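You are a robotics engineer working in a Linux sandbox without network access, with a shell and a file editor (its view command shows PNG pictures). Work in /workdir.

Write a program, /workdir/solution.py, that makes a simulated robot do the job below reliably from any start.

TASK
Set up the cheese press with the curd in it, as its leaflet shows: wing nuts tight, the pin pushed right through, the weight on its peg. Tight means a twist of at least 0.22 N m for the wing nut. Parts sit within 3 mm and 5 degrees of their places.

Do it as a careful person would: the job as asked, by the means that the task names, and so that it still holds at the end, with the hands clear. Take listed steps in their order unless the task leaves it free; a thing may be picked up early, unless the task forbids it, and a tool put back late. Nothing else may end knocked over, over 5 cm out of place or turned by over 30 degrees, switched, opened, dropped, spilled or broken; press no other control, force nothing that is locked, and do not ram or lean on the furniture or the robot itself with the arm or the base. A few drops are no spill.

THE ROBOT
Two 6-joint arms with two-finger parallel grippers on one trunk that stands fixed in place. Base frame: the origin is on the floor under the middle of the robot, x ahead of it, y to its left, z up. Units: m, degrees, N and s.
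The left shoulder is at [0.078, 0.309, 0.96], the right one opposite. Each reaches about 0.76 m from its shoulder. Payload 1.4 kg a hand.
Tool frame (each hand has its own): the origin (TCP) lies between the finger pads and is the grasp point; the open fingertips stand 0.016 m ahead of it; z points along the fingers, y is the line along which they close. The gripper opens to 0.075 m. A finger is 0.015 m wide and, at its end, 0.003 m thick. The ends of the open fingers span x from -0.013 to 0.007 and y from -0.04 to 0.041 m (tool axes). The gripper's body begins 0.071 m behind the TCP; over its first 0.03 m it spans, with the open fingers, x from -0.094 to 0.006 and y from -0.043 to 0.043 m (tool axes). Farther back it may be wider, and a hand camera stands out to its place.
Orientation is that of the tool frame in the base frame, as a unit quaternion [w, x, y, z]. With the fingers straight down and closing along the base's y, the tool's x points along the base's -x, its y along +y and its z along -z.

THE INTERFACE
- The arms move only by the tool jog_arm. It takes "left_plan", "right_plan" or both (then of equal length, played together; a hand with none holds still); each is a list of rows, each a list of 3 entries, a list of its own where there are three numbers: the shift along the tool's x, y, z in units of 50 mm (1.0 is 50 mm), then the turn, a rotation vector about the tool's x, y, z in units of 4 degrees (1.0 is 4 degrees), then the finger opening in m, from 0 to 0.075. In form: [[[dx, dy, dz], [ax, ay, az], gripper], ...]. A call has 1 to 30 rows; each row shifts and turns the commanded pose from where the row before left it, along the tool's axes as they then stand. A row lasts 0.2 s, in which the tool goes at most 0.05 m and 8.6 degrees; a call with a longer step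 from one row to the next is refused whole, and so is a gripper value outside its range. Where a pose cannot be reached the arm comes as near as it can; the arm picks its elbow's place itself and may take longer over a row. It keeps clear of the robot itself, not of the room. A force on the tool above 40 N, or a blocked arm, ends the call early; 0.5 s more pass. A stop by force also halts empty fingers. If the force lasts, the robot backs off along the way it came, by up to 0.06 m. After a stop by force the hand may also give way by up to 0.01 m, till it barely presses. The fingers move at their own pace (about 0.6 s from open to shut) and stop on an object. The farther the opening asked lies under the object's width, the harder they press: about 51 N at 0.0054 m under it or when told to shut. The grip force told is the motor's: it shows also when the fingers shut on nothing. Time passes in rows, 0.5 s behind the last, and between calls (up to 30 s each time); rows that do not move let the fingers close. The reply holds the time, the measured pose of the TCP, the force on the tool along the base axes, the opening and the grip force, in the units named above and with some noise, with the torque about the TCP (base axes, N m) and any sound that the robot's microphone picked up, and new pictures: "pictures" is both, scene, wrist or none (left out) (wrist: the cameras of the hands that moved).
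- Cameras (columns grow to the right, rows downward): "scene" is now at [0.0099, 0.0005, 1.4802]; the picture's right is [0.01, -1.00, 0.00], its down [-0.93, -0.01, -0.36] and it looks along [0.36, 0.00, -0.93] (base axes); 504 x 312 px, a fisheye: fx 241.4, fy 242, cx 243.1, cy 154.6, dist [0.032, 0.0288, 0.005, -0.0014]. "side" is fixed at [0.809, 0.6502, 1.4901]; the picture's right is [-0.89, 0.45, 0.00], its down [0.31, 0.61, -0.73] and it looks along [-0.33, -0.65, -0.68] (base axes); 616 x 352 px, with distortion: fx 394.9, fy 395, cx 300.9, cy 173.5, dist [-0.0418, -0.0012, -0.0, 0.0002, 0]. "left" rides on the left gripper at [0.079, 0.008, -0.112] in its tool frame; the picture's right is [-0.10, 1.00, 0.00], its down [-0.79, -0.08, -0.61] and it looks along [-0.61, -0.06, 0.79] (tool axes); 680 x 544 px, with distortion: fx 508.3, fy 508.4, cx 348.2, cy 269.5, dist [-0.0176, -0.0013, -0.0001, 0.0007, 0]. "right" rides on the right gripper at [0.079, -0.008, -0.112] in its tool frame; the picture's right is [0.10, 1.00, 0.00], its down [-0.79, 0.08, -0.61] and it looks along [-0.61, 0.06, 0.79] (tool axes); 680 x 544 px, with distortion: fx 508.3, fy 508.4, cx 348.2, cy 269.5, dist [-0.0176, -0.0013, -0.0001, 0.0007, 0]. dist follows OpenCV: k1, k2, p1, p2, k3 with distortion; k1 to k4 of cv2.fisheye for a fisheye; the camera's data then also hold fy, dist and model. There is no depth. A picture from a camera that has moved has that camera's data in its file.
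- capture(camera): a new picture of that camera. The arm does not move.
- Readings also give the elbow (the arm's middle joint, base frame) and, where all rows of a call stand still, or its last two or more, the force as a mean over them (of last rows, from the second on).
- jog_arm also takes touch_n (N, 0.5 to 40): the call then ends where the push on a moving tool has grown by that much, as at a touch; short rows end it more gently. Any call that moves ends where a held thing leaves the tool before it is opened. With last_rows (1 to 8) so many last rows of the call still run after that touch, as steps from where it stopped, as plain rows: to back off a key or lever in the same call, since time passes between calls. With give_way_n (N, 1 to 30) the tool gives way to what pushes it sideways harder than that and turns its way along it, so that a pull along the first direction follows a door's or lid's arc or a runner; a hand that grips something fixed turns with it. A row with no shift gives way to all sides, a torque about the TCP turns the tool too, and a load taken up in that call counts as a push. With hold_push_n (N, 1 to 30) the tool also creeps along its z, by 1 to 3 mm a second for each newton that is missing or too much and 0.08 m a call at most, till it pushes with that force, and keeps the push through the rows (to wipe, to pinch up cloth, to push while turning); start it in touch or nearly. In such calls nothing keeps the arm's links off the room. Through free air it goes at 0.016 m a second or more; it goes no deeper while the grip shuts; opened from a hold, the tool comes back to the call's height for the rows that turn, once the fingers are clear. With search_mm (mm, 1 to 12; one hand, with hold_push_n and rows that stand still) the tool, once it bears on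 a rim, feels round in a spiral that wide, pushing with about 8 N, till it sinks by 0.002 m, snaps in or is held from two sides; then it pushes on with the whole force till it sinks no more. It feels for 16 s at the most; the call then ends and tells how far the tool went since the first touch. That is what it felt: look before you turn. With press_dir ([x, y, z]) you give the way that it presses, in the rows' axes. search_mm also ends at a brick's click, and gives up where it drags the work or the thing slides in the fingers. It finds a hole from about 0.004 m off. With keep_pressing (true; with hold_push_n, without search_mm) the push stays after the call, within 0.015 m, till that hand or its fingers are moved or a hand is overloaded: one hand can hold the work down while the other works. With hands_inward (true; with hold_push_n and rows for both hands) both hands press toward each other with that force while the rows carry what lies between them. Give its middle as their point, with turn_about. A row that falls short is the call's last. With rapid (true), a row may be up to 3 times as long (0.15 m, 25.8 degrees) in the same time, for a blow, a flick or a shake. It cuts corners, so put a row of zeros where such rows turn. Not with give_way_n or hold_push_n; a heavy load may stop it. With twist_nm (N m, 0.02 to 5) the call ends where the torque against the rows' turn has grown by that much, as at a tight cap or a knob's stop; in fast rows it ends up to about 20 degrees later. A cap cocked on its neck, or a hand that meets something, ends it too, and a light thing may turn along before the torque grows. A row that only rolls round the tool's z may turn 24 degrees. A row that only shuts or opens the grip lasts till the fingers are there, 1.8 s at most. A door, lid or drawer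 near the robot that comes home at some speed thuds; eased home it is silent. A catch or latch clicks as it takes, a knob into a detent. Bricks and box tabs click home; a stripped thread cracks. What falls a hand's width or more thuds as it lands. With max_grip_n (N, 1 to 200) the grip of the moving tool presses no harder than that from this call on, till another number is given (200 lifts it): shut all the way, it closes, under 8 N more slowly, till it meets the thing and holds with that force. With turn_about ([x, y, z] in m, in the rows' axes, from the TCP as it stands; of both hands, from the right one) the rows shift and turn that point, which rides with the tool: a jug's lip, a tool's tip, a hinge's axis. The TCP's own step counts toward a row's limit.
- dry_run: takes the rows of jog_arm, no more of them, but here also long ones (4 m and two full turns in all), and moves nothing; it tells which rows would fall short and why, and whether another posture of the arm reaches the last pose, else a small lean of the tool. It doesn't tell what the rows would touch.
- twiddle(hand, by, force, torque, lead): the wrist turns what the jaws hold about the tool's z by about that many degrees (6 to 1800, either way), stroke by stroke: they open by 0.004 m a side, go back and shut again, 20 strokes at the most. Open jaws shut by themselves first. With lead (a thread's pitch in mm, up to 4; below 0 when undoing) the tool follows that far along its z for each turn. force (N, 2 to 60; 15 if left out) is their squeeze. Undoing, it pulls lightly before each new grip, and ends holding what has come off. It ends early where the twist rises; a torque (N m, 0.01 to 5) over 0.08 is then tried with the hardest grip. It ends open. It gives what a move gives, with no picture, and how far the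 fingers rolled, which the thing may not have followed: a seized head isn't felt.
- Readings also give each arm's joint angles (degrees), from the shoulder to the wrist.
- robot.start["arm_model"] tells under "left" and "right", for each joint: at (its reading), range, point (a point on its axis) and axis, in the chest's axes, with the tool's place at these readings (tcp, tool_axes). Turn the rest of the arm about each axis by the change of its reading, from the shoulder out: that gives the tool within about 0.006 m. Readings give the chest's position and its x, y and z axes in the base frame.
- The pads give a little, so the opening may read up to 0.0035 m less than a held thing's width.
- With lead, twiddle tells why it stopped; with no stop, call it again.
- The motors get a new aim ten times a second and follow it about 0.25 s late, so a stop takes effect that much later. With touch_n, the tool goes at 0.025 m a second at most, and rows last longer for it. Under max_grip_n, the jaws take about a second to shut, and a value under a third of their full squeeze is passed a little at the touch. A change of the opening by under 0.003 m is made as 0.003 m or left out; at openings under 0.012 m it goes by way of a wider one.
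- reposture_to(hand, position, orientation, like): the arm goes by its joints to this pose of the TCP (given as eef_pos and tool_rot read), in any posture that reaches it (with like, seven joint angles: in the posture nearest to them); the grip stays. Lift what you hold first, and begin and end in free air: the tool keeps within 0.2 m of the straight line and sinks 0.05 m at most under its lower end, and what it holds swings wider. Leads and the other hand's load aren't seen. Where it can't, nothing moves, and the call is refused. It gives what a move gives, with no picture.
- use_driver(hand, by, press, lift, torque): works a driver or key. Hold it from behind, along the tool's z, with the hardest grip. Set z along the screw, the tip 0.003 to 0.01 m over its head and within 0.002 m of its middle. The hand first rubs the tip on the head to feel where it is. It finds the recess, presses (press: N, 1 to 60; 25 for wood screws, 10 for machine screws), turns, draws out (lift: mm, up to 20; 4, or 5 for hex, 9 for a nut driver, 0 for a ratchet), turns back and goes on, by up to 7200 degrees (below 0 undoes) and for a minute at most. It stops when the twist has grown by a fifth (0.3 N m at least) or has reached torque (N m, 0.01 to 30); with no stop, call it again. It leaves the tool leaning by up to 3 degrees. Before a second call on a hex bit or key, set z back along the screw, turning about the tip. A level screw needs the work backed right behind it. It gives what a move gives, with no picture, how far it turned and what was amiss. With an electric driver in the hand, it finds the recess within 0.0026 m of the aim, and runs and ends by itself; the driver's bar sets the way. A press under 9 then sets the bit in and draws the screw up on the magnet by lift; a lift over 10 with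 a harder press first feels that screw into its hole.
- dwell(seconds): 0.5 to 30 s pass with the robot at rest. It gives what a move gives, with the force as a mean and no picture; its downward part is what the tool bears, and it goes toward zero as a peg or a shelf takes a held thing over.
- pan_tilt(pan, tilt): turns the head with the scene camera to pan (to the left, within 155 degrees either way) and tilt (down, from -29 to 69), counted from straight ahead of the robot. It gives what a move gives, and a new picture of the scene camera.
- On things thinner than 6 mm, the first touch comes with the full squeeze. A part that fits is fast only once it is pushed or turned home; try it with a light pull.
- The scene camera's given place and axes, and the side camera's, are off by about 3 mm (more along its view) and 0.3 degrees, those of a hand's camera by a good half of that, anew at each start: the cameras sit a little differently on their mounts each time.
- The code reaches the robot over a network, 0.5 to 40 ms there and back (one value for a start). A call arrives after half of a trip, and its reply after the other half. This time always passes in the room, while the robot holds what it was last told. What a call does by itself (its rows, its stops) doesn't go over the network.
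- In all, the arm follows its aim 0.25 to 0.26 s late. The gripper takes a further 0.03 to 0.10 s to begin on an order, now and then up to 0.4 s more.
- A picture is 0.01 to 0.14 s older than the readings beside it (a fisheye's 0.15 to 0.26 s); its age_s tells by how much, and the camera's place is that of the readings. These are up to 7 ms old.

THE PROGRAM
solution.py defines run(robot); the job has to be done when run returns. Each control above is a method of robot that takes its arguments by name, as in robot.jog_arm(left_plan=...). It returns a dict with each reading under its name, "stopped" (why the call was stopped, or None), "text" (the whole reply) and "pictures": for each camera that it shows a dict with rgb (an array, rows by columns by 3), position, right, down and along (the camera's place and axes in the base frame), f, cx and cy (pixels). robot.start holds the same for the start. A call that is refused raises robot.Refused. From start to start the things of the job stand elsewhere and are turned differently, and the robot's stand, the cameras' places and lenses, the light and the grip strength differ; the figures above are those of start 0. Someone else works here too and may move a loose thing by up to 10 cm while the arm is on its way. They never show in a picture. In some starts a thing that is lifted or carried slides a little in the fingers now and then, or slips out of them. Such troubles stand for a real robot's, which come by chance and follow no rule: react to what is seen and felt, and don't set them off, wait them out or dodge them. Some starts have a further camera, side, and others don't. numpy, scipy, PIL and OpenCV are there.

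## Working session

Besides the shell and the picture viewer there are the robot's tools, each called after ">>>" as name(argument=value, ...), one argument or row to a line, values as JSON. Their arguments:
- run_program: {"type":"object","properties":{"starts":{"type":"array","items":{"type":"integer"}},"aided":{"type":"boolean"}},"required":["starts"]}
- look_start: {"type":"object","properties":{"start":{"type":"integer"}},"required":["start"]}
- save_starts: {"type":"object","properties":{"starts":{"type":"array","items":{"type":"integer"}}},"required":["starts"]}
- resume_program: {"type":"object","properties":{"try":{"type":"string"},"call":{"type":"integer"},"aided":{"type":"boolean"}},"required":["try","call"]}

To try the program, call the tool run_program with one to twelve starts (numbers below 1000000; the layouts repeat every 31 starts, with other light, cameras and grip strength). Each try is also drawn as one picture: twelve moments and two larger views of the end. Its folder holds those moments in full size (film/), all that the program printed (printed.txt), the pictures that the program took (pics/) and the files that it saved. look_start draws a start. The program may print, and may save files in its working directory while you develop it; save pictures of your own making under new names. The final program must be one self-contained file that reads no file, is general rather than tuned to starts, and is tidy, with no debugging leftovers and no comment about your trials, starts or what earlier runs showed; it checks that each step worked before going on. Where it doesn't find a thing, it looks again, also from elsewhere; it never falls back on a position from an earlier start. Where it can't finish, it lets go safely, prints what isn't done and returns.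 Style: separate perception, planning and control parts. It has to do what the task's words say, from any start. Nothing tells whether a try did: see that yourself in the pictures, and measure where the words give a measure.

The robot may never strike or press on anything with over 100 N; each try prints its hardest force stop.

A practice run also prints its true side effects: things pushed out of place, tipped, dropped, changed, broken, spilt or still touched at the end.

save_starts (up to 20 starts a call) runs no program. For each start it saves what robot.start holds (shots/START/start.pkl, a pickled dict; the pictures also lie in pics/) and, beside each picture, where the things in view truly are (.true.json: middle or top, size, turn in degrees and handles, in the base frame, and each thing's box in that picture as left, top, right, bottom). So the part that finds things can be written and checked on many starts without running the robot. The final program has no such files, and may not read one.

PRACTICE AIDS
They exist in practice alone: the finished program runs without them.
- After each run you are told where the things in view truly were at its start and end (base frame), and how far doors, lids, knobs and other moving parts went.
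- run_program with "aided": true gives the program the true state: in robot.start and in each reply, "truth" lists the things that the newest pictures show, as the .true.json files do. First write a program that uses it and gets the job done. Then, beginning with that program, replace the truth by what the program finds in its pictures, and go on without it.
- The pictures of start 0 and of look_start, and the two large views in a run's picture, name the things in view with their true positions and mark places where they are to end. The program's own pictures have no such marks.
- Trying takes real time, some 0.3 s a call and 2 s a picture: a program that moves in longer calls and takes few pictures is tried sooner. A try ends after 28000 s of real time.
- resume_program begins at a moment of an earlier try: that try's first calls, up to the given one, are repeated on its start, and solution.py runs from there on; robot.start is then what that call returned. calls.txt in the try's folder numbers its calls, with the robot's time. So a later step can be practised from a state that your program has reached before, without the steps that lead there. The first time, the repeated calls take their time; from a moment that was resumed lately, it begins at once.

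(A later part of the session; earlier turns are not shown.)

```bash
cd /workdir && export OMP_NUM_THREADS=1 OPENBLAS_NUM_THREADS=1 && ./ck 058_start98 | head -8; ./ck 058_start110 | head -8; cat >> dev/harness.py <<'EOF'
trace(Hands, 'peer', lambda s, r, *a: f'peer {(r[:, :2] / MM).tolist() and (r[:, :2] / MM).ravel()}')
EOF
sed 's/UNTIL = 99/UNTIL = 6/' dev/x_run.py > tmp/x_until.py; ./build.sh dev/harness.py tmp/x_until.py; cat dev/x_lever.py; for s in 29 60; do echo == $s; ./lg 062_start$s 0 9999 'stroke|catch' | tail -n 22 | cut -c1-220; done
```

```text
058_start98 1parts:41 2base:42 3reach:82 4dish:153 5mould:200 6curd:243 7follower:284 8pillar:343 9pillar:446 10bridge:501 11nut:858 12nut:1094 13plunger:1145 14lever:1228 15pin:1381 16weight:1442 17clear:1444
058_start110 1parts:40 2base:41 3reach:79 4dish:128 5mould:222 6curd:275 7follower:320 8pillar:374 9pillar:432 10bridge:487 11nut:715 12nut:1113 13plunger:1160 14lever:1473 15pin:1648 16weight:1709 17clear:1711
def run(robot):
    job, label, extra = begin(robot); steps = job.steps()[:3]; Job.TRIES = 2; h, sc = job.hands, job.scene
    while job.done < len(steps) and job.attempt(*steps[job.done]):
        job.done += 1; checkpoint(f'{job.done}{steps[job.done - 1][0].split()[-1]}')
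    def step():
        goal = goal_of(seat_of('lever'), sc.all('base')[0].pose() @ seat_of('bridge').pose)
        for _ in range(4):
            t = job.find('lever', np.zeros(3)); take, g = Mover(sc, h.parked(), t).plan(goal)
            if g.exact: return say('DIRECT')
            if h.pick(t, take): h.put_down(h.arms[take.hand], g)
    say('END', job.attempt('lever', step), job.mishaps)
== 29
198 drag left rod -124 way [-170. 0. -0.] cost 9.5 z 60 from [502.2 -74.4] -125.5 to [402. -98.7] -90.9
223 settle [0.1 1.5 -3.5]
230 reach True miss [-0.8 -0.6 -1.7]
233 grip left gap 7.6 force 38.6
233 NOTE jog_arm stopped in row 15 (left hand): the held thing left the tool
238 anchor left moved [0.3 0.4 -0.1] lag [5.8 -6.2 8.7] [5.9 -6.2 8.8]
250 anchor right moved [8.4 -2.9 4.5] lag [-0.8 -1.2 -2.] [-0.6 -1.2 -0.5]
253 inspect base True at [453.6 -75.5 817.5] yaw -109.6 tilt 0.0
253 drag left rod -124 way [-88. 18.7 -0.] cost 8.5 z 60 from [453.6 -75.5] -109.6 to [407.3 -64.7] -89.9
269 reach True miss [1.8 0.6 -1.1]
271 grip left gap 7.6 force 40.3
288 inspect base True at [396.7 -64.7 817.6] yaw -89.2 tilt 0.0
291 == CK 3reach call 141 cpu 58
297 inspect lever True at [728.7 -278.5 763.1] yaw 83.3 tilt 18.5
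297 plan lever right pinch 39 cost 48.5 tilt 57 -> stage
331 anchor right moved [-0.3 0.8 -0.3] lag [0.2 -1.4 0.5] [0.1 -1.4 0.5]
351 settle [-1.6 -2.3 -1.7]
374 inspect base True at [396.1 -64.7 817.6] yaw -89.0 tilt 0.0
385 inspect lever True at [753.1 -281.2 746.9] yaw 85.6 tilt 89.2
385 !! While lever: no hand can take the lever <plan>.
425 inspect base True at [396.1 -64.6 817.6] yaw -89.1 tilt 0.0
430 END False 2
== 60
226 NOTE jog_arm stopped in row 15 (left hand): the held thing left the tool
231 anchor left moved [0.1 0.3 -0.1] lag [5.2 -8.3 14.] [5.3 -8.3 14.]
242 anchor right moved [0.5 -1.1 -0.1] lag [-0.6 -2. -0.5] [-0.4 -1.9 -0.8]
247 inspect base True at [473.6 -76.1 817.5] yaw -112.2 tilt 0.0
247 drag left rod -124 way [-110. 0. -0.] cost 8.6 z 60 from [473.6 -76.1] -112.2 to [413.2 -86.2] -88.6
262 reach True miss [0.7 -0.8 0.4]
265 grip left gap 7.7 force 37.9
283 inspect base True at [418.1 -77.4 817.5] yaw -92.3 tilt 0.0
283 drag right rod -124 way [-16.2 11.8 -0.] cost 7.6 z 60 from [418.1 -77.4] -92.3 to [409.8 -65.8] -88.7
296 reach True miss [-0.7 -0.5 0.2]
299 grip right gap 7.7 force 39.5
316 inspect base True at [410.5 -69.7 817.5] yaw -90.0 tilt 0.0
318 == CK 3reach call 160 cpu 65
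324 inspect lever True at [728.9 -278.2 764.7] yaw 83.3 tilt 17.3
324 plan lever right pinch 40 cost 48.1 tilt 58 -> stage
357 anchor right moved [0. -0.2 -0.1] lag [-0.4 -1.4 -0.1] [-0.4 -1.4 -0.1]
369 settle [-1.7 -0.6 -3.6]
383 inspect base True at [410.3 -70.2 817.5] yaw -89.9 tilt 0.0
394 inspect lever True at [744. -281.3 759.] yaw 83.2 tilt 0.0
394 plan lever right pinch 40 cost 30.6 tilt 60 -> stage
414 inspect base True at [410.2 -69.8 817.5] yaw -89.9 tilt 0.0
419 END False 2
```

>>> resume_program(
  try="058_start98",
  call=200,
  aided=true,
)

```text
start 98: the program ran to its end; ended at 535 s after 88 calls; force stops 0; side effects: none; picture: runs/063_start98/film.png
truly, at the start (base frame, m): cheese press base middle [0.505, -0.026, 0.817], turned -123.0 degrees; whey dish middle [0.668, 0.343, 0.759], turned -70.0 degrees; cheese mould middle [0.578, 0.194, 0.776], turned 78.0 degrees; cheese curd middle [0.491, 0.39, 0.77], turned -85.0 degrees; round follower middle [0.458, 0.283, 0.763], turned 81.0 degrees; press pillar middle [0.421, 0.355, 0.796], turned -148.0 degrees; press pillar middle [0.332, 0.361, 0.786], turned -129.0 degrees; press bridge middle [0.536, -0.38, 0.78], turned -92.0 degrees; press plunger middle [0.35, 0.263, 0.779], turned -159.0 degrees; press lever middle [0.601, -0.406, 0.769], turned 90.0 degrees; pivot pin middle [0.394, -0.317, 0.758], turned 123.0 degrees; iron weight middle [0.343, -0.43, 0.764], turned 99.0 degrees; wing nut middle [0.46, -0.287, 0.759], turned -92.0 degrees; wing nut middle [0.462, -0.42, 0.759], turned -89.0 degrees; curd board middle [0.501, 0.305, 0.753], turned -95.0 degrees
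truly, at the end (base frame, m): cheese press base middle [0.416, -0.025, 0.817], turned -93.0 degrees; whey dish middle [0.417, 0.011, 0.777], turned -119.0 degrees; cheese mould middle [0.418, 0.011, 0.798], turned 45.0 degrees; cheese curd middle [0.42, 0.011, 0.795], turned -155.0 degrees; round follower middle [0.458, 0.283, 0.763], turned 81.0 degrees; press pillar middle [0.421, 0.355, 0.796], turned -148.0 degrees; press pillar middle [0.332, 0.361, 0.786], turned -129.0 degrees; press bridge middle [0.536, -0.38, 0.78], turned -92.0 degrees; press plunger middle [0.35, 0.263, 0.779], turned -159.0 degrees; press lever middle [0.601, -0.406, 0.769], turned 90.0 degrees; pivot pin middle [0.394, -0.317, 0.758], turned 123.0 degrees; iron weight middle [0.343, -0.43, 0.764], turned 99.0 degrees; wing nut middle [0.46, -0.287, 0.759], turned -92.0 degrees; wing nut middle [0.462, -0.42, 0.759], turned -89.0 degrees; curd board middle [0.501, 0.305, 0.753], turned -95.0 degrees
resume /workdir/runs/058_start98/ck_366.1_5mould.pkl 366.1 off 0.2 mm
END 6 of 6 mishaps 1
```

```bash
cd /workdir && ./lg 063_start98 0 9999 'xxxx' | cut -c1-220 | head -90
```

```text
381 inspect curd True at [493.4 390.2 769.9] yaw 0.1 tilt 2.2
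381 plan curd left pinch 0 cost 7.9 tilt 32
385 v1 catch curd 0.73 moved [-0.5 0.2 0.1]
387 stroke 28 miss [-1.9 -2.4 -3.6]
387 v2 catch curd 0.68 moved [-1.1 -0.6 0.2]
390 stroke 28 miss [-0.5 -0.1 -1.2]
390 v3 catch curd 0.71 moved [1. 0.6 -0.3]
393 stroke 0 miss [-0.1 1.2 -0.8]
393 v4 catch curd 0.70 moved [-0.6 0.1 -0.1]
393 reach True miss [-1.2 0.2 1.6]
396 grip left gap 47.4 force 3.2
398 v5 catch curd 0.59 moved [-2. -0.4 -0.1]
398 TRUE curd [-3. -1. 65.] mould [418. 11. 798.]
401 v6 catch curd 0.60 moved [-0.4 0.2 0.1]
401 TRUE curd [2. 4. 62.] mould [418. 11. 798.]
407 v7 curd fit 0.50/0.47 lift 64.9/49 aside [0.5 -4.3 0.] tilt 2.1 inhand [0.4 0.4 0.1][1.8 -1.1 1.6] base [-0.5 -0.9 0.2]
413 v8 catch curd 0.48 moved [0.3 -0.4 -0.]
413 v9 curd fit 0.45/0.42 lift 65.0/49 aside [0.4 -4.5 0.] tilt 0.9 inhand [-0.2 -0.3 0.7][-0.4 -0.3 0.3] base [-0.6 -0.9 0.]
413 cross v9 curd fit 0.45/0.42 angle 43 from [0.4 -4.5 65.] to [0.4 -4.7 64.8] tool [0.2 0.3 -0.3]
413 TRUE curd [0. 3. 65.] mould [418. 11. 798.]
418 stroke 38 miss [0.5 2.3 0.5]
418 TRUE curd [1. 3. 65.] mould [418. 11. 798.]
418 v10 curd fit 0.53/0.42 lift 67.6/49 aside [1.4 -1.9 0.] tilt 2.0 inhand [0. 0.3 0.5][1. -0.6 0.4] base [-0.7 -0.7 0.]
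418 TRUE curd [0. 1. 63.] mould [418. 11. 798.]
422 stroke 34 miss [1. 0.6 1.7]
422 v11 curd fit 0.54/0.37 lift 65.1/49 aside [-0.1 -0.6 0.] tilt 1.6 inhand [0.1 0.6 0.3][1.6 -0.5 0.3] base [-0.6 -0.7 -0.]
422 TRUE curd [1. -1. 27.] mould [417. 11. 798.]
426 stroke 0 miss [0. -0.6 -0.2]
426 v12 curd fit 0.52/0.39 lift 29.5/49 aside [-1.5 -0.5 0.] tilt 2.9 inhand [1.7 0.5 -0.][1.6 -3.2 1.3] base [-0.3 -0.8 0.1]
426 TRUE curd [3. -1. -3.] mould [418. 11. 798.]
431 confirm curd True fit 0.62 local [-3.9 0.3 3.]
431 round curd left width 0.0 cost 0.1 tilt 14
441 v13 catch base 0.63 moved [1.6 -1.5 -0.3]
441 v14 catch curd 0.58 moved [2.6 -0.5 -0.]
441 peer [-2.5 0.5 -3.6 -0.7]
441 !! While laying in the curd: the left arm does not reach <nudge>reaching>.
457 inspect base True at [416.9 -25.5 817.5] yaw -93.6 tilt 0.0
468 v15 catch base 0.72 moved [1.1 1.2 0.1]
468 v16 catch curd 0.52 moved [0.9 1.3 0.6]
468 confirm curd True fit 0.53 local [0.3 -1.7 3.5]
468 discover curd True views 2 fit 0.53 tint 0.49 local [0.3 -1.7 3.5]
468 round curd right width 0.0 cost 0.1 tilt 15
483 anchor right moved [0.1 -0. -0.] lag [-0.1 -0.9 1.7] [-0.1 -0.8 1.5]
483 v17 catch curd 0.54 moved [1.4 -1.1 0.]
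483 peer [-1.4 1.1 -2.2 0.]
488 stroke 16 miss [-0.5 -1.8 1.7]
490 stroke 4 miss [-1. 0.6 0.6]
492 TRUE curd [3. -1. -4.] mould [418. 11. 798.]
496 TRUE curd [3. -1. -3.] mould [418. 11. 798.]
502 v18 catch base 0.81 moved [-0.4 -1.7 -0.1]
502 v19 catch curd 0.57 moved [2. -1.3 0.]
502 peer [-2. 1.2 -3.2 0.3]
509 stroke 16 miss [-0.1 -0.1 0.4]
511 stroke 4 miss [-0.1 -0.8 -0.3]
511 TRUE curd [3. -1. -4.] mould [418. 11. 798.]
513 TRUE curd [3. -1. -5.] mould [418. 11. 798.]
514 TRUE curd [2. -1. -5.] mould [418. 11. 798.]
520 TRUE curd [2. 0. -5.] mould [418. 11. 798.]
522 TRUE curd [2. 0. -3.] mould [418. 11. 798.]
533 v20 catch curd 0.63 moved [1.8 -1.1 -0.]
533 peer [-1.7 1. -2.3 0.1]
535 == CK 6curd call 288 cpu 31
535 END 6 of 6 mishaps 1
```

```bash
cd /workdir && cat src/52_moves.py
```

```text
class Pinch:
    """A way to take a part, in millimetres: where, along which line the fingers close, how wide it
    is there, and how far the fingertips pass that place. The hand may come from any side of that
    line, up to a lean from the part's z, or only at one pitch. A skewed pinch comes turned about the
    part's length, and rolls the part more or less straight."""

    def __init__(self, point, closing, width, bite, cost=0, margin=9, skew=0, exact=True, lean=180, pitch=None):
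        self.point, self.width, self.cost, self.exact = np.array(point) * MM, width * MM, cost, exact
        self.opening = min(WIDE_OPEN, (width + 2 * margin) * MM)
        self.closing = unit(closing)
        first = unit(np.cross(closing, X if abs(closing[2]) else Z))
        ways = rotation(self.closing * np.arange(0, 360, 15)[:, None] * DEG) @ first
        ways, self.skew = ways[angle_between(ways, -Z) < (lean + 1) * DEG], abs(skew)
        axes = np.array([np.c_[np.cross(y, z), y, z] for y in both(self.closing) for z in ways])
        axes = axes[np.isclose(axes[:, 2, 0], -np.sin(pitch * DEG))] if pitch else axes
        self.holds = pose_of(axes, self.point + axes[..., 2] * (bite * MM - FINGERTIP))
        self.takes = turn(X * skew * DEG, self.point) @ self.holds

    @functools.cache
    def clear_of(self, shape):
        """Which of the takes bring the open hand round the part without touching it."""
        probes = hand_probes(self.opening)
        gaps = [shape.distance(carry(self.takes, probes - Z * back)).min(axis=1) for back in np.linspace(0, BACK, 4)]
        return np.flatnonzero(np.min(gaps, axis=0) > 2 * MM)


def skewed(point, closing, width, bite, cost=3, margin=9, skews=(-38, -20, 20, 38)):
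    return [Pinch(point, closing, width, bite, cost + abs(skew) / 10, margin, skew, False) for skew in skews]


def peg_pinches(cost):
    return [Pinch((LEVER_PEG, 0, 31), rotation(Z * yaw * DEG) @ X, 8, bite, cost + abs(yaw) / 40 + extra, exact=False, lean=lean)
            for yaw in (0, -30, 30, -60, 60, 90) for bite, extra, lean in ((6, 0, 90), (3, 0.5, 30), (0.5, 1, 60), (-1.5, 2, 45))]


def edge_pinches(x):
    """Skewed across a lever that lies on its side; the higher fingertip passes its edge by the overlap."""
    return [Pinch((x, 0, 11), Z, 22, overlap + 13 * np.sin((abs(skew) - 32.5) * DEG),
                  9 - overlap + abs(skew) / 10 + abs(x) / 40, 3.5 + abs(skew) / 14, skew, False)
            for skew in (-36, -24, -13, 13, 24, 36) for overlap in (5.5, 2.7)]


PINCHES = {
    "base": [Pinch((0, 0, z), Y, 8, 13, z / 12, 12) for z in (60, 80, 95, 110)],
    "dish": [Pinch((0, 48.7, 13), Y, 3, 6, margin=6), Pinch((0, 48.5, 15), Y, 3, 4, 1.5, 7),
             *skewed((0, 48.7, 14), Y, 3, 5, 3, 8, (-15, -25, -35))],
    "mould": [Pinch((0, 0, 38), Y, 67, 10), Pinch((31.7, 0, 44), X, 4, 8, 4)],
    "curd": [Pinch((0, 0, 32), Y, 54, 5, cost, lean=45, pitch=pitch) for pitch, cost in ((30, 0), (45, 3), (15, 5))]
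    + [Pinch((0, 0, z), Y, 54, 8, cost, exact=False) for z, cost in ((28, 0), (20, 4))],
    "follower": [Pinch((0, 0, 21), Y, 28, 6), Pinch((0, 0, 7), Y, 58, 4, 4, 7, exact=False)],
    "pillar": [Pinch((0, 0, 72), Y, 26, 9), Pinch((0, 0, 55), Y, 26, 8, 1, 6), Pinch((0, 0, 82), Y, 26, 5, 2, 6)],
    "bridge": [Pinch((x, 0, 10), Y, 38, 6, abs(x + 5) / 30) for x in (-45, -5, 25, -70, 65)]
    + [Pinch((PIVOT[0], 0, 48), Y, 31, 10, 1), Pinch((10, 0, 8), Z, 16, 8, 2, exact=False)]
    + [Pinch((PIVOT[0], y, 48), X, 22, 8, 2) for y in both(11.5)],
    "nut": [Pinch((0, 0, 7), rotation(Z * yaw * DEG) @ Y, 17, 4.5, abs(yaw) / 20) for yaw in (0, -25, 25)]
    + [Pinch((0, 0, 13), X, 37, 5, 4, exact=False), Pinch((0, 0, 5.5), Z, 11, 3.5, 3, 6, exact=False),
       *[Pinch((x, 0, 8), Y, 17, 3, 2.5 + abs(x), 5, exact=not x) for x in (0, 3)],
       Pinch((16, 0, 14), Y, 3.4, 3, 5, 6, exact=False)],
    "plunger": [Pinch((0, 0, 51), Y, 22, 6.5), Pinch((0, 0, 51), Y, 22, 4.5, 1.5, 5),
                Pinch((0, 0, 28), Y, 14, 4, 3, 6, exact=False)],
    "lever": [Pinch((x, 0, 13), Y, 14, 8, abs(x - 10) / 40) for x in (-30, 10, 50, 80)]
    + [Pinch((x, 0, 11), Z, 22, 4.5, 2 + abs(x) / 40, exact=False) for x in (0, -40, 40, -90, 75)]
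    + [Pinch((x, 0, 13), Y, 14, 8, 4, exact=False) for x in (-70, -100)]
    + [Pinch((x, 0, 20), Y, 14, 4, 4 + abs(x) / 100, 6, exact=False) for x in (-100, -60, 0, 70)]
    + peg_pinches(4) + [Pinch((LEVER_PEG, 0, z), X, 8, 2, 6, 6, exact=False) for z in (37, 40)]
    + [pinch for x in (0, -80, 75) for pinch in skewed((x, 0, 14), Y, 14, 5, 3 + abs(x) / 40) + edge_pinches(x)],
    "pin": [Pinch((0, 0, 12), Y, 16, 5.5), Pinch((0, 0, 12), X, 18.6, 5.5, 0.5), Pinch((0, 0, 12), X, 18.6, 4, 2, 5),
            Pinch((0, 0, -9.5), Z, 55, 3, 4, 7, exact=False)]
    + [Pinch((0, 0, z), X, 6, bite, 7 - bite, 7, exact=False) for z, bite in ((-14, 4), (-29, 4), (-32, 2))],
    "weight": [Pinch((0, 0, 16), Y, 44, 9), Pinch((0, 0, 16), Y, 44, 8, 1.5, 5)],
}
NUT_PINCHES = [Pinch((0, 0, 7), Y, 17, 4.5), Pinch((0, 0, 13), X, 37, 5, 1), Pinch((0, 0, 8.5), Y, 17, 3, 2),
               *[Pinch((0, 0, 7), rotation(Z * yaw * DEG) @ Y, 17, 4.5, 3) for yaw in both(25)]]
CURD_TOUCH = Pinch((0, 0, 40), Y, 0, -6, margin=7, lean=30)
LEVELLING_PINCHES = peg_pinches(0) + [Pinch((x, 0, 13), Y, 14, 7, 1.5) for x in (55, 78)]
SQUEEZE = {"base": 20, "mould": 13, "curd": 4.8, "lever": 40, "pin": 18, "weight": 45}
BURDEN = {"weight": 3.2, "curd": 0.9, "dish": 1, "bridge": 1, "mould": 0.6, "lever": 0.5}
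STAGE_RESTS = {"pillar": [-Z, X], "plunger": [X - 0.08 * Z]}
EARLY_STAGE_RESTS = {"lever": [-Z, Y, -Y], "nut": [-Z, Y]}
NUT_ON_RIM = shift(Z * 4 * MM) @ turn(X * 35 * DEG, -Y * 8.45 * MM)
BACK = 0.045
FIRM_TWIST = 0.27
LAST_TURN = PITCH * MM
PIN_PUSH = 2.6
AT_LEVER, IN_LEVER, IN_SPAN, IN_CHEEK, THROUGH = np.array([29.5, 25, 20, 12.5, 1.5]) * MM
STANDING = spread_of([6, 6, 0.3], [0.25, 0.25, 4])
SEATED = spread_of([0.9, 0.9, 0.3], [0.15, 0.15, 0.35])
ON_THREAD = spread_of([0.3, 0.3, 1], [0.5, 0.5, 12])
IN_FORK = spread_of([2, 1, 0.15], [0.3, 0.05, 1])
PINNED = spread_of([0.3, 0.6, 0.3], [0.5, 0.8, 1.5])


class Seat:
    """Where a part belongs on another, in millimetres.

    The part comes from the way and is this deep in its fit when it sits; one stroke takes it in by its
    entry. A snug fit is felt for with a push, in newtons. The foci are what has to meet the fit, and the
    slack tells how little it matters if they are off. A drop is a height from which the part may be let go.
    Left to itself, the part makes the turn of its tipping, and may stick at any of the lifts.
    """

    def __init__(self, kind, host, place, depth, entry=0.7, push=0, foci=((0, 0, 0),), way=Z, drops=(0,), slack=1,
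                 spread=SEATED, tipping=np.eye(4), lifts=(0,)):
        self.kind, self.host, self.way, self.depth, self.entry = kind, host, way, depth * MM, entry * MM
        self.push, self.slack, self.spread, self.tipping = push, slack, spread, tipping
        self.pose = pose_of(rotation(align(Z, way)), np.array(place) * MM)
        self.foci, self.drops = np.array(foci) * MM, np.array(drops) * MM
        self.turns = symmetries("dish" if kind in ROUND + ("nut", "pin") else kind)
        self.guesses = shift(np.outer(lifts, way) * MM) @ tipping @ self.pose
        if len(lifts) > 1:
            self.guesses = (self.guesses[:, None] @ self.turns[:24 // len(symmetries(kind))]).reshape(-1, 4, 4)
        self.thing, self.tried = None, False

    def lift(self):
        """How far the part in this seat still has to go."""
        return (self.thing.local() - self.pose)[:3, 3] @ self.way


def seats():
    """The leaflet's steps in their order."""
    bridge, nut, lever = BRIDGE_TOP - 16, BRIDGE_TOP + THREAD, np.subtract(PIVOT, LEVER_HOLE)
    return [Seat("dish", "base", (PRESS_AXIS, 0, DECK), 7, 7.5),
            Seat("mould", "dish", (0, 0, 4), 4, 4.5),
            Seat("curd", "mould", (0, 0, 3), 49, 27, drops=(22, 26, 30), spread=spread_of([2, 2, 0.5], 0.5)),
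            Seat("follower", "mould", (0, 0, 43), 9, 9.5),
            *[Seat("pillar", "base", (x, 0, DECK), ROD_TOP - DECK, push=2.5) for x in RODS],
            Seat("bridge", "base", (PRESS_AXIS, 0, bridge), ROD_TOP - bridge, push=2.5,
                 foci=grid(both(ROD_SPAN), [0], [0])),
            *[Seat("nut", "base", (x, 0, nut), ROD_TOP - nut, push=2.5, spread=ON_THREAD, lifts=-np.arange(THREAD + 1))
              for x in RODS],
            Seat("plunger", "bridge", (0, 0, -19), 35, push=2.5),
            Seat("lever", "bridge", (lever[0], 0, lever[1]), 22, 4, 1, foci=[(LEVER_HOLE[0], 0, 0)], slack=(1.5, 1, 1),
                 spread=IN_FORK, tipping=turn(Y * 2.75 * DEG, (0.009, 0, 0.039))),
            Seat("pin", "bridge", (PIVOT[0], -15.5, PIVOT[1]), 37, 7, foci=[(0, 0, -37)], way=-Y,
                 spread=spread_of([0.3, 1.5, 0.3], [0.5, 15, 0.5]), lifts=np.arange(0, 34, 1.5)),
            Seat("weight", "lever", (LEVER_PEG, 0, 22), 16, push=1.5)]


def seat_of(kind):
    return next(seat for seat in seats() if seat.kind == kind)


def tool_costs(space, stations, gap):
    """How awkward each run of tool poses is; infinite where it is out of reach or blocked.

    The first two poses of a run are checked for room, with the fingers this far apart. The hand's body sways
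    more than the fingertips do, and needs more of it.
    """
    costs = np.full(stations.shape[:-3], np.inf)
    index = np.nonzero(stations[..., 0, 2, 2] < 0.15)
    joints = space.chain.solve(stations[index])
    spare = space.chain.spare(joints).min(axis=1)
    radius = norm((stations[index][:, 0, :3, 3] - space.chain.foot)[:, :2])
    keep = (spare > 3 * DEG) & (radius > 0.2) & (np.abs(joints[:, 0, 0]) < 85 * DEG)
    index, joints, spare = tuple(i[keep] for i in index), joints[keep], spare[keep]
    probes = hand_probes(gap)
    shares = np.interp(probes[:, 2], [-0.06, -0.01], [0.4, 1])
    room = space.room(joints[:, 0], probes, shares)
    room[room > GRAZE] = np.minimum(room[room > GRAZE], space.room(joints[room > GRAZE, 1], probes, shares))
    tilt = angle_between(stations[index][:, 0, :3, 2], -Z)
    costs[index] = (np.interp(spare / DEG, [3, 10, 25], [4, 1, 0]) + (tilt / (50 * DEG)) ** 2
                    + np.interp(joints[..., 2].min(axis=1) / DEG, [27, 40, 52], [4, 2, 0])
                    + ((joints[:, 0, 4] - 90 * DEG) / (45 * DEG)) ** 2 + (joints[:, 0, 5] / (140 * DEG)) ** 2
                    + np.interp(room, [GRAZE, 0.003, 0.007, 0.015], [20, 5, 2, 0], left=np.inf))
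    return costs


def pick_costs(space, poses, takes, opening):
    """A table by take and by pose of the part; a take like one that has failed costs more."""
    tools = poses @ takes[:, None]
    costs = tool_costs(space, np.stack([tools, tools @ shift(-Z * BACK), shift(Z * BACK) @ tools], axis=2), opening)
    for failed in space.scene.failed_takes:
        costs += 3 * (norm((tools - failed)[..., :3, 3]) < 0.015) * (norm(norm((tools - failed)[..., :3, :3])) < 0.5)
    return costs


def place_costs(space, goals, holds, width, stroke):
    """A table by hold and by goal; the part comes in over the stroke."""
    tools = goals @ holds[:, None]
    stations = np.stack([tools, shift(stroke) @ tools, tools @ shift(-Z * 0.035)], axis=2)
    return tool_costs(space, stations, min(WIDE_OPEN, width + 0.01))


class Goal:
    """The poses in which a part may be put down, what each costs, and the stroke that leads there."""

    def __init__(self, poses, stroke, costs=0, exact=False):
        self.poses, self.stroke, self.costs, self.exact = poses, stroke, costs, exact

    def table(self, space, holds, width):
        return place_costs(space, self.poses, holds, width, self.stroke) + self.costs


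def takes_round(scene, postures, part, pinches, hands=HANDS):
    """The takes with which a hand gets round a part of the press, the best first."""
    takes, turns = [], symmetries(part.kind)
    for hand, pinch in itertools.product(hands, pinches):
        tools = pinch.takes[pinch.clear_of(part.shape)]
        costs = pick_costs(Space(scene, hand, postures, [part], scene.press()), part.pose() @ turns, tools, pinch.opening)
        takes += [Take(pinch.cost + costs[row, column], hand, pinch, tools[row], turns[column])
                  for row, column in np.argwhere(costs < np.inf)]
    return sorted(takes, key=lambda take: take.cost)


def squeezing(lift):
    """The pinch with one finger on the pin's head and one behind the fork, clear of where the tip comes out."""
    width = 49 + lift / MM
    return Pinch((PIVOT[0], 15.5 - width / 2, PIVOT[1]), Y, width, -4.5, margin=7, skew=4, lean=60)


class Levelling:
    """The takes with which a hand can hold the lever while the other one pushes the pin."""

    def __init__(self, scene, postures, hand):
        lever, = scene.all("lever")
        self.chain, self.pusher = (scene.limbs[side].chain for side in (hand, other_than(hand)))
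        self.takes = takes_round(scene, postures, lever, LEVELLING_PINCHES, [hand])
        self.joints = self.chain.solve(lever.pose() @ np.reshape([take.take for take in self.takes], (-1, 4, 4)))

    def table(self, pushing):
        """Costs by posture of the arm that pushes and by take."""
        apart = self.pusher.apart(pushing, self.chain, self.joints)
        return [take.cost for take in self.takes] + np.interp(apart, [0.035, 0.045, 0.08], [100, 4, 0])

    def best(self, pushing):
        if not self.takes:
            raise Trouble("no hand can hold the lever")
        return self.takes[np.argmin(self.table(pushing[None])[0])]


class PinGoal(Goal):
    """There has to be room to twist the pin, and for the other hand to hold the lever."""

    def __init__(self, *args, **options):
        super().__init__(*args, **options)
        self.levellings = {}

    def table(self, space, holds, width):
        costs, helper = super().table(space, holds, width), other_than(space.limb.hand)
        costs = np.max([np.roll(costs, turns, axis=1) for turns in (-1, 0, 1)], axis=0)
        if helper not in self.levellings:
            self.levellings[helper] = Levelling(space.scene, space.postures, helper)
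        rows, columns = np.nonzero(costs < np.inf)
        pushing = space.chain.solve(shift(self.stroke / 2) @ self.poses[columns] @ holds[rows])
        costs[rows, columns] += self.levellings[helper].table(pushing).min(axis=1, initial=100) / 2
        return costs


def goal_of(seat, host_pose):
    way = spin(host_pose, seat.way)
    poses = shift(way * seat.drops[:, None])[:, None] @ host_pose @ seat.pose @ seat.turns
    return (PinGoal if seat.kind == "pin" else Goal)(poses.reshape(-1, 4, 4), way * (seat.depth + 0.015 - seat.drops[0]),
                                                     np.repeat(seat.drops / 0.008, len(seat.turns)), exact=True)


class Docking:
    """A held part on its way into its seat; its lift is how far it still has to go."""

    def __init__(self, space, thing, host, seat, width):
        self.thing, self.host, self.seat, self.trim = thing, host, seat, np.zeros(3)
< truncated lines 263-323 >
...)
        return np.vstack(found)


class Take:
    """A hand's pinch on a part: the tool's pose in the part's axes, and the part's turn that the pinch counts from."""

    def __init__(self, cost, hand=None, pinch=None, tool=np.eye(4), turned=np.eye(4)):
        self.cost, self.hand, self.pinch, self.take, self.turned = cost, hand, pinch, turned @ tool, turned

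    def attach(self, thing, tool, gap):
        """The fingers have shut on the part: they centre it, turn it to their pads, and squash the curd."""
        pose, pinch = inverse(tool) @ thing.pose() @ self.turned, self.pinch
        closing = spin(pose, pinch.closing)
        roll = align(closing, Y * np.sign(closing[1])) * (0.7 if pinch.skew else 1)
        pose = turn(roll, carry(pose, pinch.point)) @ pose
        pose = shift(-Y * carry(pose, pinch.point)[1]) @ pose
        droop = max(5 if pinch.width < 0.005 else 1.5, 1.5 + pinch.skew / 3)
        thing.assume(pose, spread_of([2.5, 1, 2.5], [droop, 5, 2]), self.hand, inverse(pose)[:3, 3])
        thing.shape = squashed_curd(gap) if thing.kind == "curd" else thing.shape


class Mover:
    """Chooses the hand and the pinch that bring a part to a goal, by way of the table if need be."""

    def __init__(self, scene, postures, thing):
        self.scene, self.postures, self.thing, self.kind = scene, postures, thing, thing.kind
        self.turns, self.placings = symmetries(thing.kind), {}

    def placing(self, hand, pinch, goal, rows):
        """For these holds of a pinch, the cost of the best way to the goal."""
        costs = self.placings.setdefault((hand, pinch, goal), np.full(len(pinch.holds), np.nan))
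        new = rows[np.isnan(costs[rows])]
        if len(new):
            space = Space(self.scene, hand, self.postures, [self.thing], self.scene.press())
            costs[new] = goal.table(space, pinch.holds[new], pinch.width).min(axis=1)
        return pinch.cost + costs[rows]

    def takes(self, poses, goal):
        """For each pose of the part, the best take that brings it to the goal."""
        best, turned = [Take(np.inf)] * len(poses), (poses[:, None] @ self.turns).reshape(-1, 4, 4)
        for pinch, hand in itertools.product(PINCHES[self.kind], HANDS):
            if pinch.cost >= max(take.cost for take in best) or goal.exact and not pinch.exact:
                continue
            rows = pinch.clear_of(SHAPES[self.kind])
            if goal.exact:
                rows = rows[self.placing(hand, pinch, goal, rows) < np.inf]
            space = Space(self.scene, hand, self.postures, [self.thing], self.scene.things)
            costs = pick_costs(space, turned, pinch.takes[rows], pinch.opening)
            rows, costs = (table[costs.min(axis=1) < np.inf] for table in (rows, costs))
            costs = (costs + self.placing(hand, pinch, goal, rows)[:, None]).reshape(-1, len(poses), len(self.turns))
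            for i in np.flatnonzero(costs.min(axis=(0, 2), initial=np.inf) < [take.cost for take in best]):
                row, column = divmod(np.argmin(costs[:, i]), len(self.turns))
                best[i] = Take(costs[:, i].min(), hand, pinch, pinch.takes[rows[row]], self.turns[column])
        return best

    def lies_free(self, space, pose, ground, ease):
        """Whether the part has a free and level place; with an ease under 1 it may be tight, or jut over an edge."""
        scene, points = self.scene, carry(pose, SHAPES[self.kind].sparse)
        rim, foot = ((outline[:, None, :2] + grid(*[both(0.012)] * 2)).reshape(-1, 2)
                     for outline in (points, ease * points + (1 - ease) * points.mean(axis=0)))
        return (min(foot[:, 0].min() - scene.table.near, scene.table.left - foot[:, 1].max()) > 0.03
                and scene.ground(foot).min() == scene.ground(rim).max() == ground
                and space.distance(np.maximum(points, [-1, -1, TABLE_TOP + 0.03])).min() > 0.029 * ease)

    def places(self, count):
        """Places that a hand near the part reaches; the other hand reaches many of them too."""
        scene, feet = self.scene, np.array([self.scene.limbs[hand].chain.foot for hand in HANDS])
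        cells = scene.cells(0.006)
        radii, heights = norm(cells - feet[:, None, :2]), scene.ground(cells)
        near = (np.equal(HANDS, self.thing.parent) if self.thing.parent in HANDS
                else norm((feet - self.thing.middle())[:, :2]) < 0.76)
        odds = ((radii.min(axis=0) > 0.27) & (radii.min(axis=0) < 0.58) & np.any(radii[near] < 0.66, axis=0)
                & (heights < TABLE_TOP + 0.02)) * np.where(radii.max(axis=0) < 0.64, 5, 1)
        return scene.rng.choice(np.c_[cells, heights], count, p=odds / odds.sum())

    def stages(self, count, downs=None):
        """Poses in which the part may be put down, and what it costs that some of them are tight."""
        rests = [resting(self.kind, down) for down in downs or STAGE_RESTS.get(self.kind, RESTS[self.kind][:1])]
        space = Space(self.scene, "left", self.postures, [self.thing, *self.scene.all("board")])
        rng, poses, eases = self.scene.rng, [], []
        for place in self.places(4000):
            pose = shift(place) @ turn(Z * rng.uniform(0, 2 * np.pi)) @ rests[rng.integers(len(rests))]
            free = functools.partial(self.lies_free, space, pose, place[2])
            ease = max(itertools.takewhile(free, (0.45, 0.7, 1)), default=0)
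            if ease == 1 or ease and eases.count(ease) < count / 2:
                poses.append(pose)
                eases.append(ease)
            if eases.count(1) == count:
                break
        if not poses:
            raise Trouble(f"there is no room to put the {self.kind} down")
        return np.array(poses), 16 * (1 - np.array(eases, float))

    def staging(self, onward=None):
        """The goal of putting the part down: anywhere, or where it can be taken on to a further goal.

        A nut may also be let go on the rim of its hub, from where it drops upright.
        """
        if onward and not onward.exact:
            poses, costs = self.stages(60, EARLY_STAGE_RESTS.get(self.kind))
        else:
            poses, costs = self.stages(400 if onward and self.kind not in ROUND else 60)
        costs += [take.cost + 3 for take in self.takes(poses, onward)] if onward else 0
        best, turns = np.argsort(costs)[:45 if self.kind in ROUND else 150], self.turns[::2 if self.kind in ROUND else 1]
        poses, costs = (poses[best, None] @ turns).reshape(-1, 4, 4), np.repeat(costs[best], len(turns))
        leaning = (poses[:, 2, 2] > 0.9) & (self.kind == "nut")
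        return Goal(np.vstack([poses, poses[leaning] @ NUT_ON_RIM]), Z * 0.03, np.r_[costs, costs[leaning] + 3])

    def as_held(self):
        """The goal of lowering the part to the table without turning it upright."""
        poses, costs = self.stages(200, [-self.thing.pose(self.postures)[2, :3]])
        return Goal(poses, Z * 0.03, costs)

    def plan(self, goal):
        """The first take, and the goal to which it goes: the given one, or a stage on the way there."""
        plans = []
        for good_enough in (11, 40, np.inf):
            with contextlib.suppress(Trouble):
                goal = self.staging(goal) if plans else goal
                plans.append((self.takes(self.thing.pose()[None], goal)[0], goal))
            if min(take.cost for take, _ in plans) < good_enough:
                return min(plans, key=lambda plan: plan[0].cost)
        raise Trouble(f"no hand can take the {self.kind}")


def thread_left(nut):
    return nut.local()[2, 3] - BRIDGE_TOP * MM


def by_tips(take):
    """Whether a nut is taken by the tips of its wings."""
    return take.pinch.width > 0.03


class Turning:
    """Strokes that screw a nut down, from what each hold costs at each yaw of the nut on the base."""

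    STEP, STEPS = 10 * DEG, 36

    def __init__(self, scene, postures, seat):
        down = scene.all("base")[0].pose() @ seat.pose @ shift(-Z * THREAD * MM)
        poses, self.takes = down @ turn(-Z * self.STEP * np.arange(self.STEPS)[:, None]), []
        for hand, pinch in itertools.product(HANDS, NUT_PINCHES):
            holds = pinch.holds[(pinch.holds[:, 2, 2] < -0.45) & (pinch.holds[:, :3, 1] @ pinch.closing > 0)]
            tools = poses @ holds[:, None]
            costs = tool_costs(Space(scene, hand, postures, [seat.thing], scene.press()),
                               np.stack([tools, tools @ shift(-Z * (BACK + 0.015))], axis=2), pinch.opening)
            self.takes += [Take(row + pinch.cost, hand, pinch, hold) for row, hold in zip(costs, holds)]

    def take(self, nut):
        """The take that begins the next stroke, and the angle from there to the stroke's end.

        The tips of the wings will do while the nut runs freely, but they slip from the fingers as it gets tight.
        """
        options = []
        for take, flip in itertools.product(self.takes, symmetries("nut")):
            first, past = divmod(-np.arctan2(*(nut.local() @ flip)[1::-1, 0]), self.STEP)
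            worst = np.maximum.accumulate(np.roll(take.cost, -int(first))[:self.STEPS // 2 + 2])[2:]
            worst = worst + 300 * (by_tips(take) and thread_left(nut) < LAST_TURN)
            angles = self.STEP * (2 + np.arange(len(worst))) - past
            best = np.argmin((worst + 8) / angles)
            options.append((Take((worst[best] + 8) / angles[best], take.hand, take.pinch, take.take, flip), angles[best]))
        take, angle = min(options, key=lambda option: option[0].cost)
        if take.cost == np.inf:
            raise Trouble("no hand can turn the nut")
        return take, angle


def levelled(pose):
    """The nearest pose that stands flat on the table."""
    return pose_of(rotation(Z * np.arctan2(pose[1, 0], pose[0, 0])), [*pose[:2, 3], TABLE_TOP])


def rod_tops(base):
    return carry(base, np.array([(x, 0, ROD_TOP) for x in RODS]) * MM)


class Drag:
    """Pulls at a rod that bring the base to where the hands can work on it."""

    GYRATION = 0.13
    PIN_AND_PEG = np.array([(-71, -60, 0), (129, 0, 0)]) * MM

    def __init__(self, scene, base):
        self.scene, self.base = scene, base
        rim = base.shape.edges[:, 0]
        self.rim = thinned(rim[np.isclose(rim[:, 2], 4 * MM)], 0.015) + Z * 0.002
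        self.arms = np.array([limb.chain.foot[:2] for limb in scene.limbs.values()])

    def costs(self, poses):
        """How poorly the base stands at each pose: rods, pin or peg far from their arms, a foot at the table's edge,
        or small parts so near that the press would be in the way of taking them."""
        rods = norm(rod_tops(poses)[..., None, :2] - self.arms).min(axis=-1)
        pin, peg = np.moveaxis(carry(poses, self.PIN_AND_PEG)[..., :2], -2, 0)
        pusher = (pin[..., 1] < peg[..., 1]).astype(int)
        beyond = [*rods.T - 0.42, np.abs(norm(pin - self.arms[pusher]) - 0.425) - 0.12, norm(peg - self.arms[1 - pusher]) - 0.65]
        beyond += [0.8 * (0.07 - self.base.shape.solids[0].distance(carry(inverse(poses), thing.middle())))
                   for thing in self.scene.loose() if thing.kind in ("nut", "plunger", "pin", "weight")]
        return (np.sum(np.maximum(beyond, 0) ** 2, axis=0) / 0.03 ** 2
                + (np.maximum(0.008 - self.footing(poses), 0) / 0.002) ** 2)

    def footing(self, poses):
        """How far the nearest foot is from the table's edge."""
        return carry(poses, FEET * MM)[..., 0].min(axis=-1) - self.scene.table.near

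    def gaps(self, poses, things):
        points = carry(poses, self.rim)
        gaps = [t.shape.distance(carry(inverse(t.pose()), points + Z * up)) for t in things for up in (0, 0.014)]
        return np.min(gaps + [self.scene.room_distance(points + Z * 0.03)], axis=(0, -1))

    def pulls(self, pose, things):
        """For both rods and many directions: rod, shift and the base's pose after each step of the pull."""
        rods, angles = grid(np.array(RODS) * MM, np.arange(0, 360, 12) * DEG).T
        ways, poses = np.c_[np.cos(angles), np.sin(angles), 0 * rods], np.tile(pose, (len(rods), 1, 1))
        least, step, found = np.clip(self.gaps(pose, things) - 0.5 * MM, -0.003, 0.012), 0.01, []
        for count in range(1, 25):
            arms = np.cross(Z, poses[:, :3, 0] * rods[:, None])
            swing = np.sum(arms * ways, axis=1) * step / (self.GYRATION ** 2 + rods ** 2)
            poses = shift(ways * step - arms * swing[:, None]) @ turn(Z * swing[:, None], poses[:, :3, 3]) @ poses
            free = (self.gaps(poses, things) > (least if count > 1 else least - 0.002)) & (self.footing(poses) > min(0.014, self.footing(pose)))
            rods, ways, poses = rods[free], ways[free], poses[free]
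            found += [(rod, way * step * count, after) for rod, way, after in zip(rods, ways, poses) if count > 1]
            if not free.any():
                break
        return found

    def grasp(self, postures, rod, way, after):
        """The best take of a rod for a pull."""
        best, about, first = Take(np.inf), shift(X * rod) @ symmetries("dish"), self.base.pose()
        swings = turn(np.outer([0, 0.4, 0.8, 1.2], rotation_vector(after @ inverse(first))), carry(first, X * rod)) @ first
        for hand, pinch in itertools.product(HANDS, PINCHES["base"]):
            space = Space(self.scene, hand, postures, [], [self.base])
            costs = pinch.cost + pick_costs(space, first @ about, pinch.takes, pinch.opening)
            rows, columns = np.nonzero(costs < min(best.cost, 30))
            takes, later = about[columns] @ pinch.takes[rows], []
            for share, swung in ((0.5, swings[:3]), (1, swings[2:])):
                space = Space(self.scene, hand, postures, [self.base], [self.base])
                space.bodies += [(self.base.shape, shift(way * share) @ pose, space.nearer) for pose in swung]
                later.append(pick_costs(space, (shift(way * share) @ first)[None], takes, pinch.opening)[:, 0])
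            costs = costs[rows, columns] + np.maximum(*later)
            if costs.size and costs.min() < best.cost:
                best = Take(costs.min(), hand, pinch, takes[np.argmin(costs)])
        return best

    def plan(self, things):
        """Pulls worth making, the best first, looking one pull ahead."""
        now, pulls = self.costs(self.base.pose()), self.pulls(self.base.pose(), things)
        if now < 1 or not pulls:
            return []
        costs = self.costs(np.array([after for *_, after in pulls])) + [3 * norm(way) for _, way, _ in pulls]
        if costs.min() > 1.5:
            for i in {*np.argsort(costs)[:6], *self.scene.rng.permutation(len(pulls))[:14]}:
                ahead = [after for *_, after in self.pulls(pulls[i][2], things)] + [pulls[i][2]]
                costs[i] = min(costs[i], self.costs(np.array(ahead)).min() + 1 + 0.02 * costs[i])
        return [pulls[i] for i in np.argsort(costs)[:30] if costs[i] < now - 0.5]
```

```bash
cd /workdir && sed -n 258,325p src/52_moves.py; grep -n "class Thing" -A48 src/20_frames.py src/26_scene.py src/22_view.py | cut -d- -f3- | head -90
```

```text
class Docking:
    """A held part on its way into its seat; its lift is how far it still has to go."""

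    def __init__(self, space, thing, host, seat, width):
        self.thing, self.host, self.seat, self.trim = thing, host, seat, np.zeros(3)
        goal = goal_of(seat, host.pose())
        costs = goal.table(space, inverse(thing.local())[None], width)[0]
        if thing is seat.thing:
            costs += 100 * norm(rotation_vector(goal.poses @ inverse(thing.pose(space.postures))))
        if costs.min() == np.inf:
            raise Trouble(f"the {thing.kind} does not reach its place as it is held")
        drop, turned = divmod(np.argmin(costs), len(seat.turns))
        self.home, self.drop, self.eyes = seat.pose @ seat.turns[turned], seat.drops[drop], [thing.parent]

    def way(self):
        """The direction out of the seat."""
        return spin(self.host.pose(), self.seat.way)

    def pose(self, lift):
        return self.host.pose() @ shift(self.seat.way * lift) @ self.home

    def tool(self, lift):
        return self.pose(lift) @ inverse(self.thing.local())

    def offsets(self, postures):
        """How far each focus is from its place: along the way, and to the side."""
        pose = inverse(self.host.pose()) @ self.thing.pose(postures)
        offsets = carry(pose, self.seat.foci) - carry(self.home, self.seat.foci)
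        lifts = offsets @ self.seat.way
        return lifts, offsets - np.outer(lifts, self.seat.way)

    def errors(self, postures):
        """The part's lift, how far it is off to the side, and its tilt."""
        lifts, aside = self.offsets(postures)
        tilt = angle_between(self.thing.pose(postures)[:3, 2], self.pose(0)[:3, 2])
        return lifts.mean(), norm(aside / self.seat.slack).max(), tilt

    def leeway(self, lift, least):
        """How far off to the side the part may be seen; deep in a snug fit it is in line even so."""
        snug = self.seat.push and self.seat.kind != "lever"
        return max(least, min(self.seat.depth - lift, 0.007)) if snug else least

    def missed(self, postures, rng):
        """The part has not gone in: the next stroke is aimed against the miss, and a little elsewhere."""
        miss = self.offsets(postures)[1].mean(axis=0).clip(-2 * MM, 2 * MM)
        self.trim = self.trim / 2 + spin(self.host.pose(), np.cross(self.seat.way, rng.normal(0, 0.3 * MM, 3)) - miss / 3)

    def settle(self, postures):
        """The part is let go: it stays about where it is held, but straight and, unless it is the pin, down on its seat."""
        lifts, aside = self.offsets(postures)
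        off = self.seat.way * lifts.mean() if self.seat.kind == "pin" else np.clip(aside.mean(axis=0) / 2, -MM, MM)
        self.thing.assume(self.seat.tipping @ shift(off) @ self.home, self.seat.spread, self.host,
                          self.seat.foci.mean(axis=0))

    def sights(self, others):
        """Places just off the part and off the others, where they are about to meet; of a bare rod also its foot."""
        def skin(bodies):
            return np.vstack([carry(pose, shape.skin[:, 0] + 0.003 * shape.skin[:, 1]) for shape, pose in bodies])

        part, press = [(self.thing.shape, self.pose(self.seat.depth))], [(t.shape, t.pose()) for t in others]
        found, foci = [], carry(self.pose(self.seat.depth), self.seat.foci)
        for points, facing in ((skin(part), press), (skin(press), part)):
            gaps = np.min([shape.distance(carry(inverse(pose), points)) for shape, pose in facing], axis=0)
            found.append(points[np.argsort(gaps + 0.3 * norm(points[:, None] - foci).min(axis=1))[:80:2]])
        if self.seat.kind == "pillar":
            found.append(carry(self.pose(0.003), grid(*[np.linspace(-0.03, 0.03, 6)] * 2, [0])))
        return np.vstack(found)

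src/20_frames.py:75:class Thing(Frame):
    def __init__(self, kind, guess, spread, parent=None):
        self.kind, self.shape = kind, SHAPES[kind]
        super().__init__(guess, spread, parent, self.shape.middle)

    def assume(self, guess, spread, parent=None, pivot=None):
        self.shape = self.shape if parent in HANDS else SHAPES[self.kind]
        super().assume(guess, spread, parent, self.shape.middle if pivot is None else pivot)

    def middle(self, postures=None):
        return carry(self.pose(postures), self.shape.middle)

    def topples(self):
        return self.kind in ("pillar", "plunger") and not self.parent and abs(self.guess[2, 2]) > 0.9

    def play(self):
        """How far from its place a seated part may be seen."""
        return 0.0025 + 1.5 * self.error.spread[:3].max()


class Limb:
    """How an arm's true joint angles, its stand and its camera's mount differ from what is read.

    The readings are about right for the fingertips at a usual working place, so a joint's offset
    turns the hand there without shifting it.
    """

    PLAY = np.array([0.15, 0.05, 0, 0.03, 0.1, 0.1]) * DEG
    SAG = np.array([0, 0.13, 0, 0.16, 0.16, 0]) * DEG
    SLACK = np.array([0, 0, 0, 0.12, 0.2, 0]) * DEG

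    def __init__(self, start, hand):
        self.hand, self.side = hand, 1 if hand == "left" else -1
        self.reckoned, self.chain = Chain(start, hand), Chain(start, hand, self.stand)
        usual = np.array([0.4, 0.3 * self.side, 0.9])
        screws = self.reckoned.screws(self.reckoned.solve(pose_of(tool_axes(0, 0), usual)))
        self.drift = screws[:3] + np.cross(screws[3:].T, usual).T
        self.offsets = Error(np.array([0.6, 0.8, 1.5, 3, 2, 2]) * DEG)
        lean = turn(np.array([0.16 * self.side, -0.63, 0]) * DEG, self.reckoned.foot)
        self.footing = Frame(lean, spread_of(3, [0.4, 0.4, 0.01]), pivot=usual)
        mount = inverse(read_tool(start, hand)) @ read_camera(start["pictures"][hand])
        self.camera = Frame(mount, spread_of(1.7, 0.17), hand)

    def errors(self):
        return [self.offsets, self.footing.error, self.camera.error]

    def stand(self):
        return shift(-self.drift @ self.offsets.value) @ self.footing.local()
```

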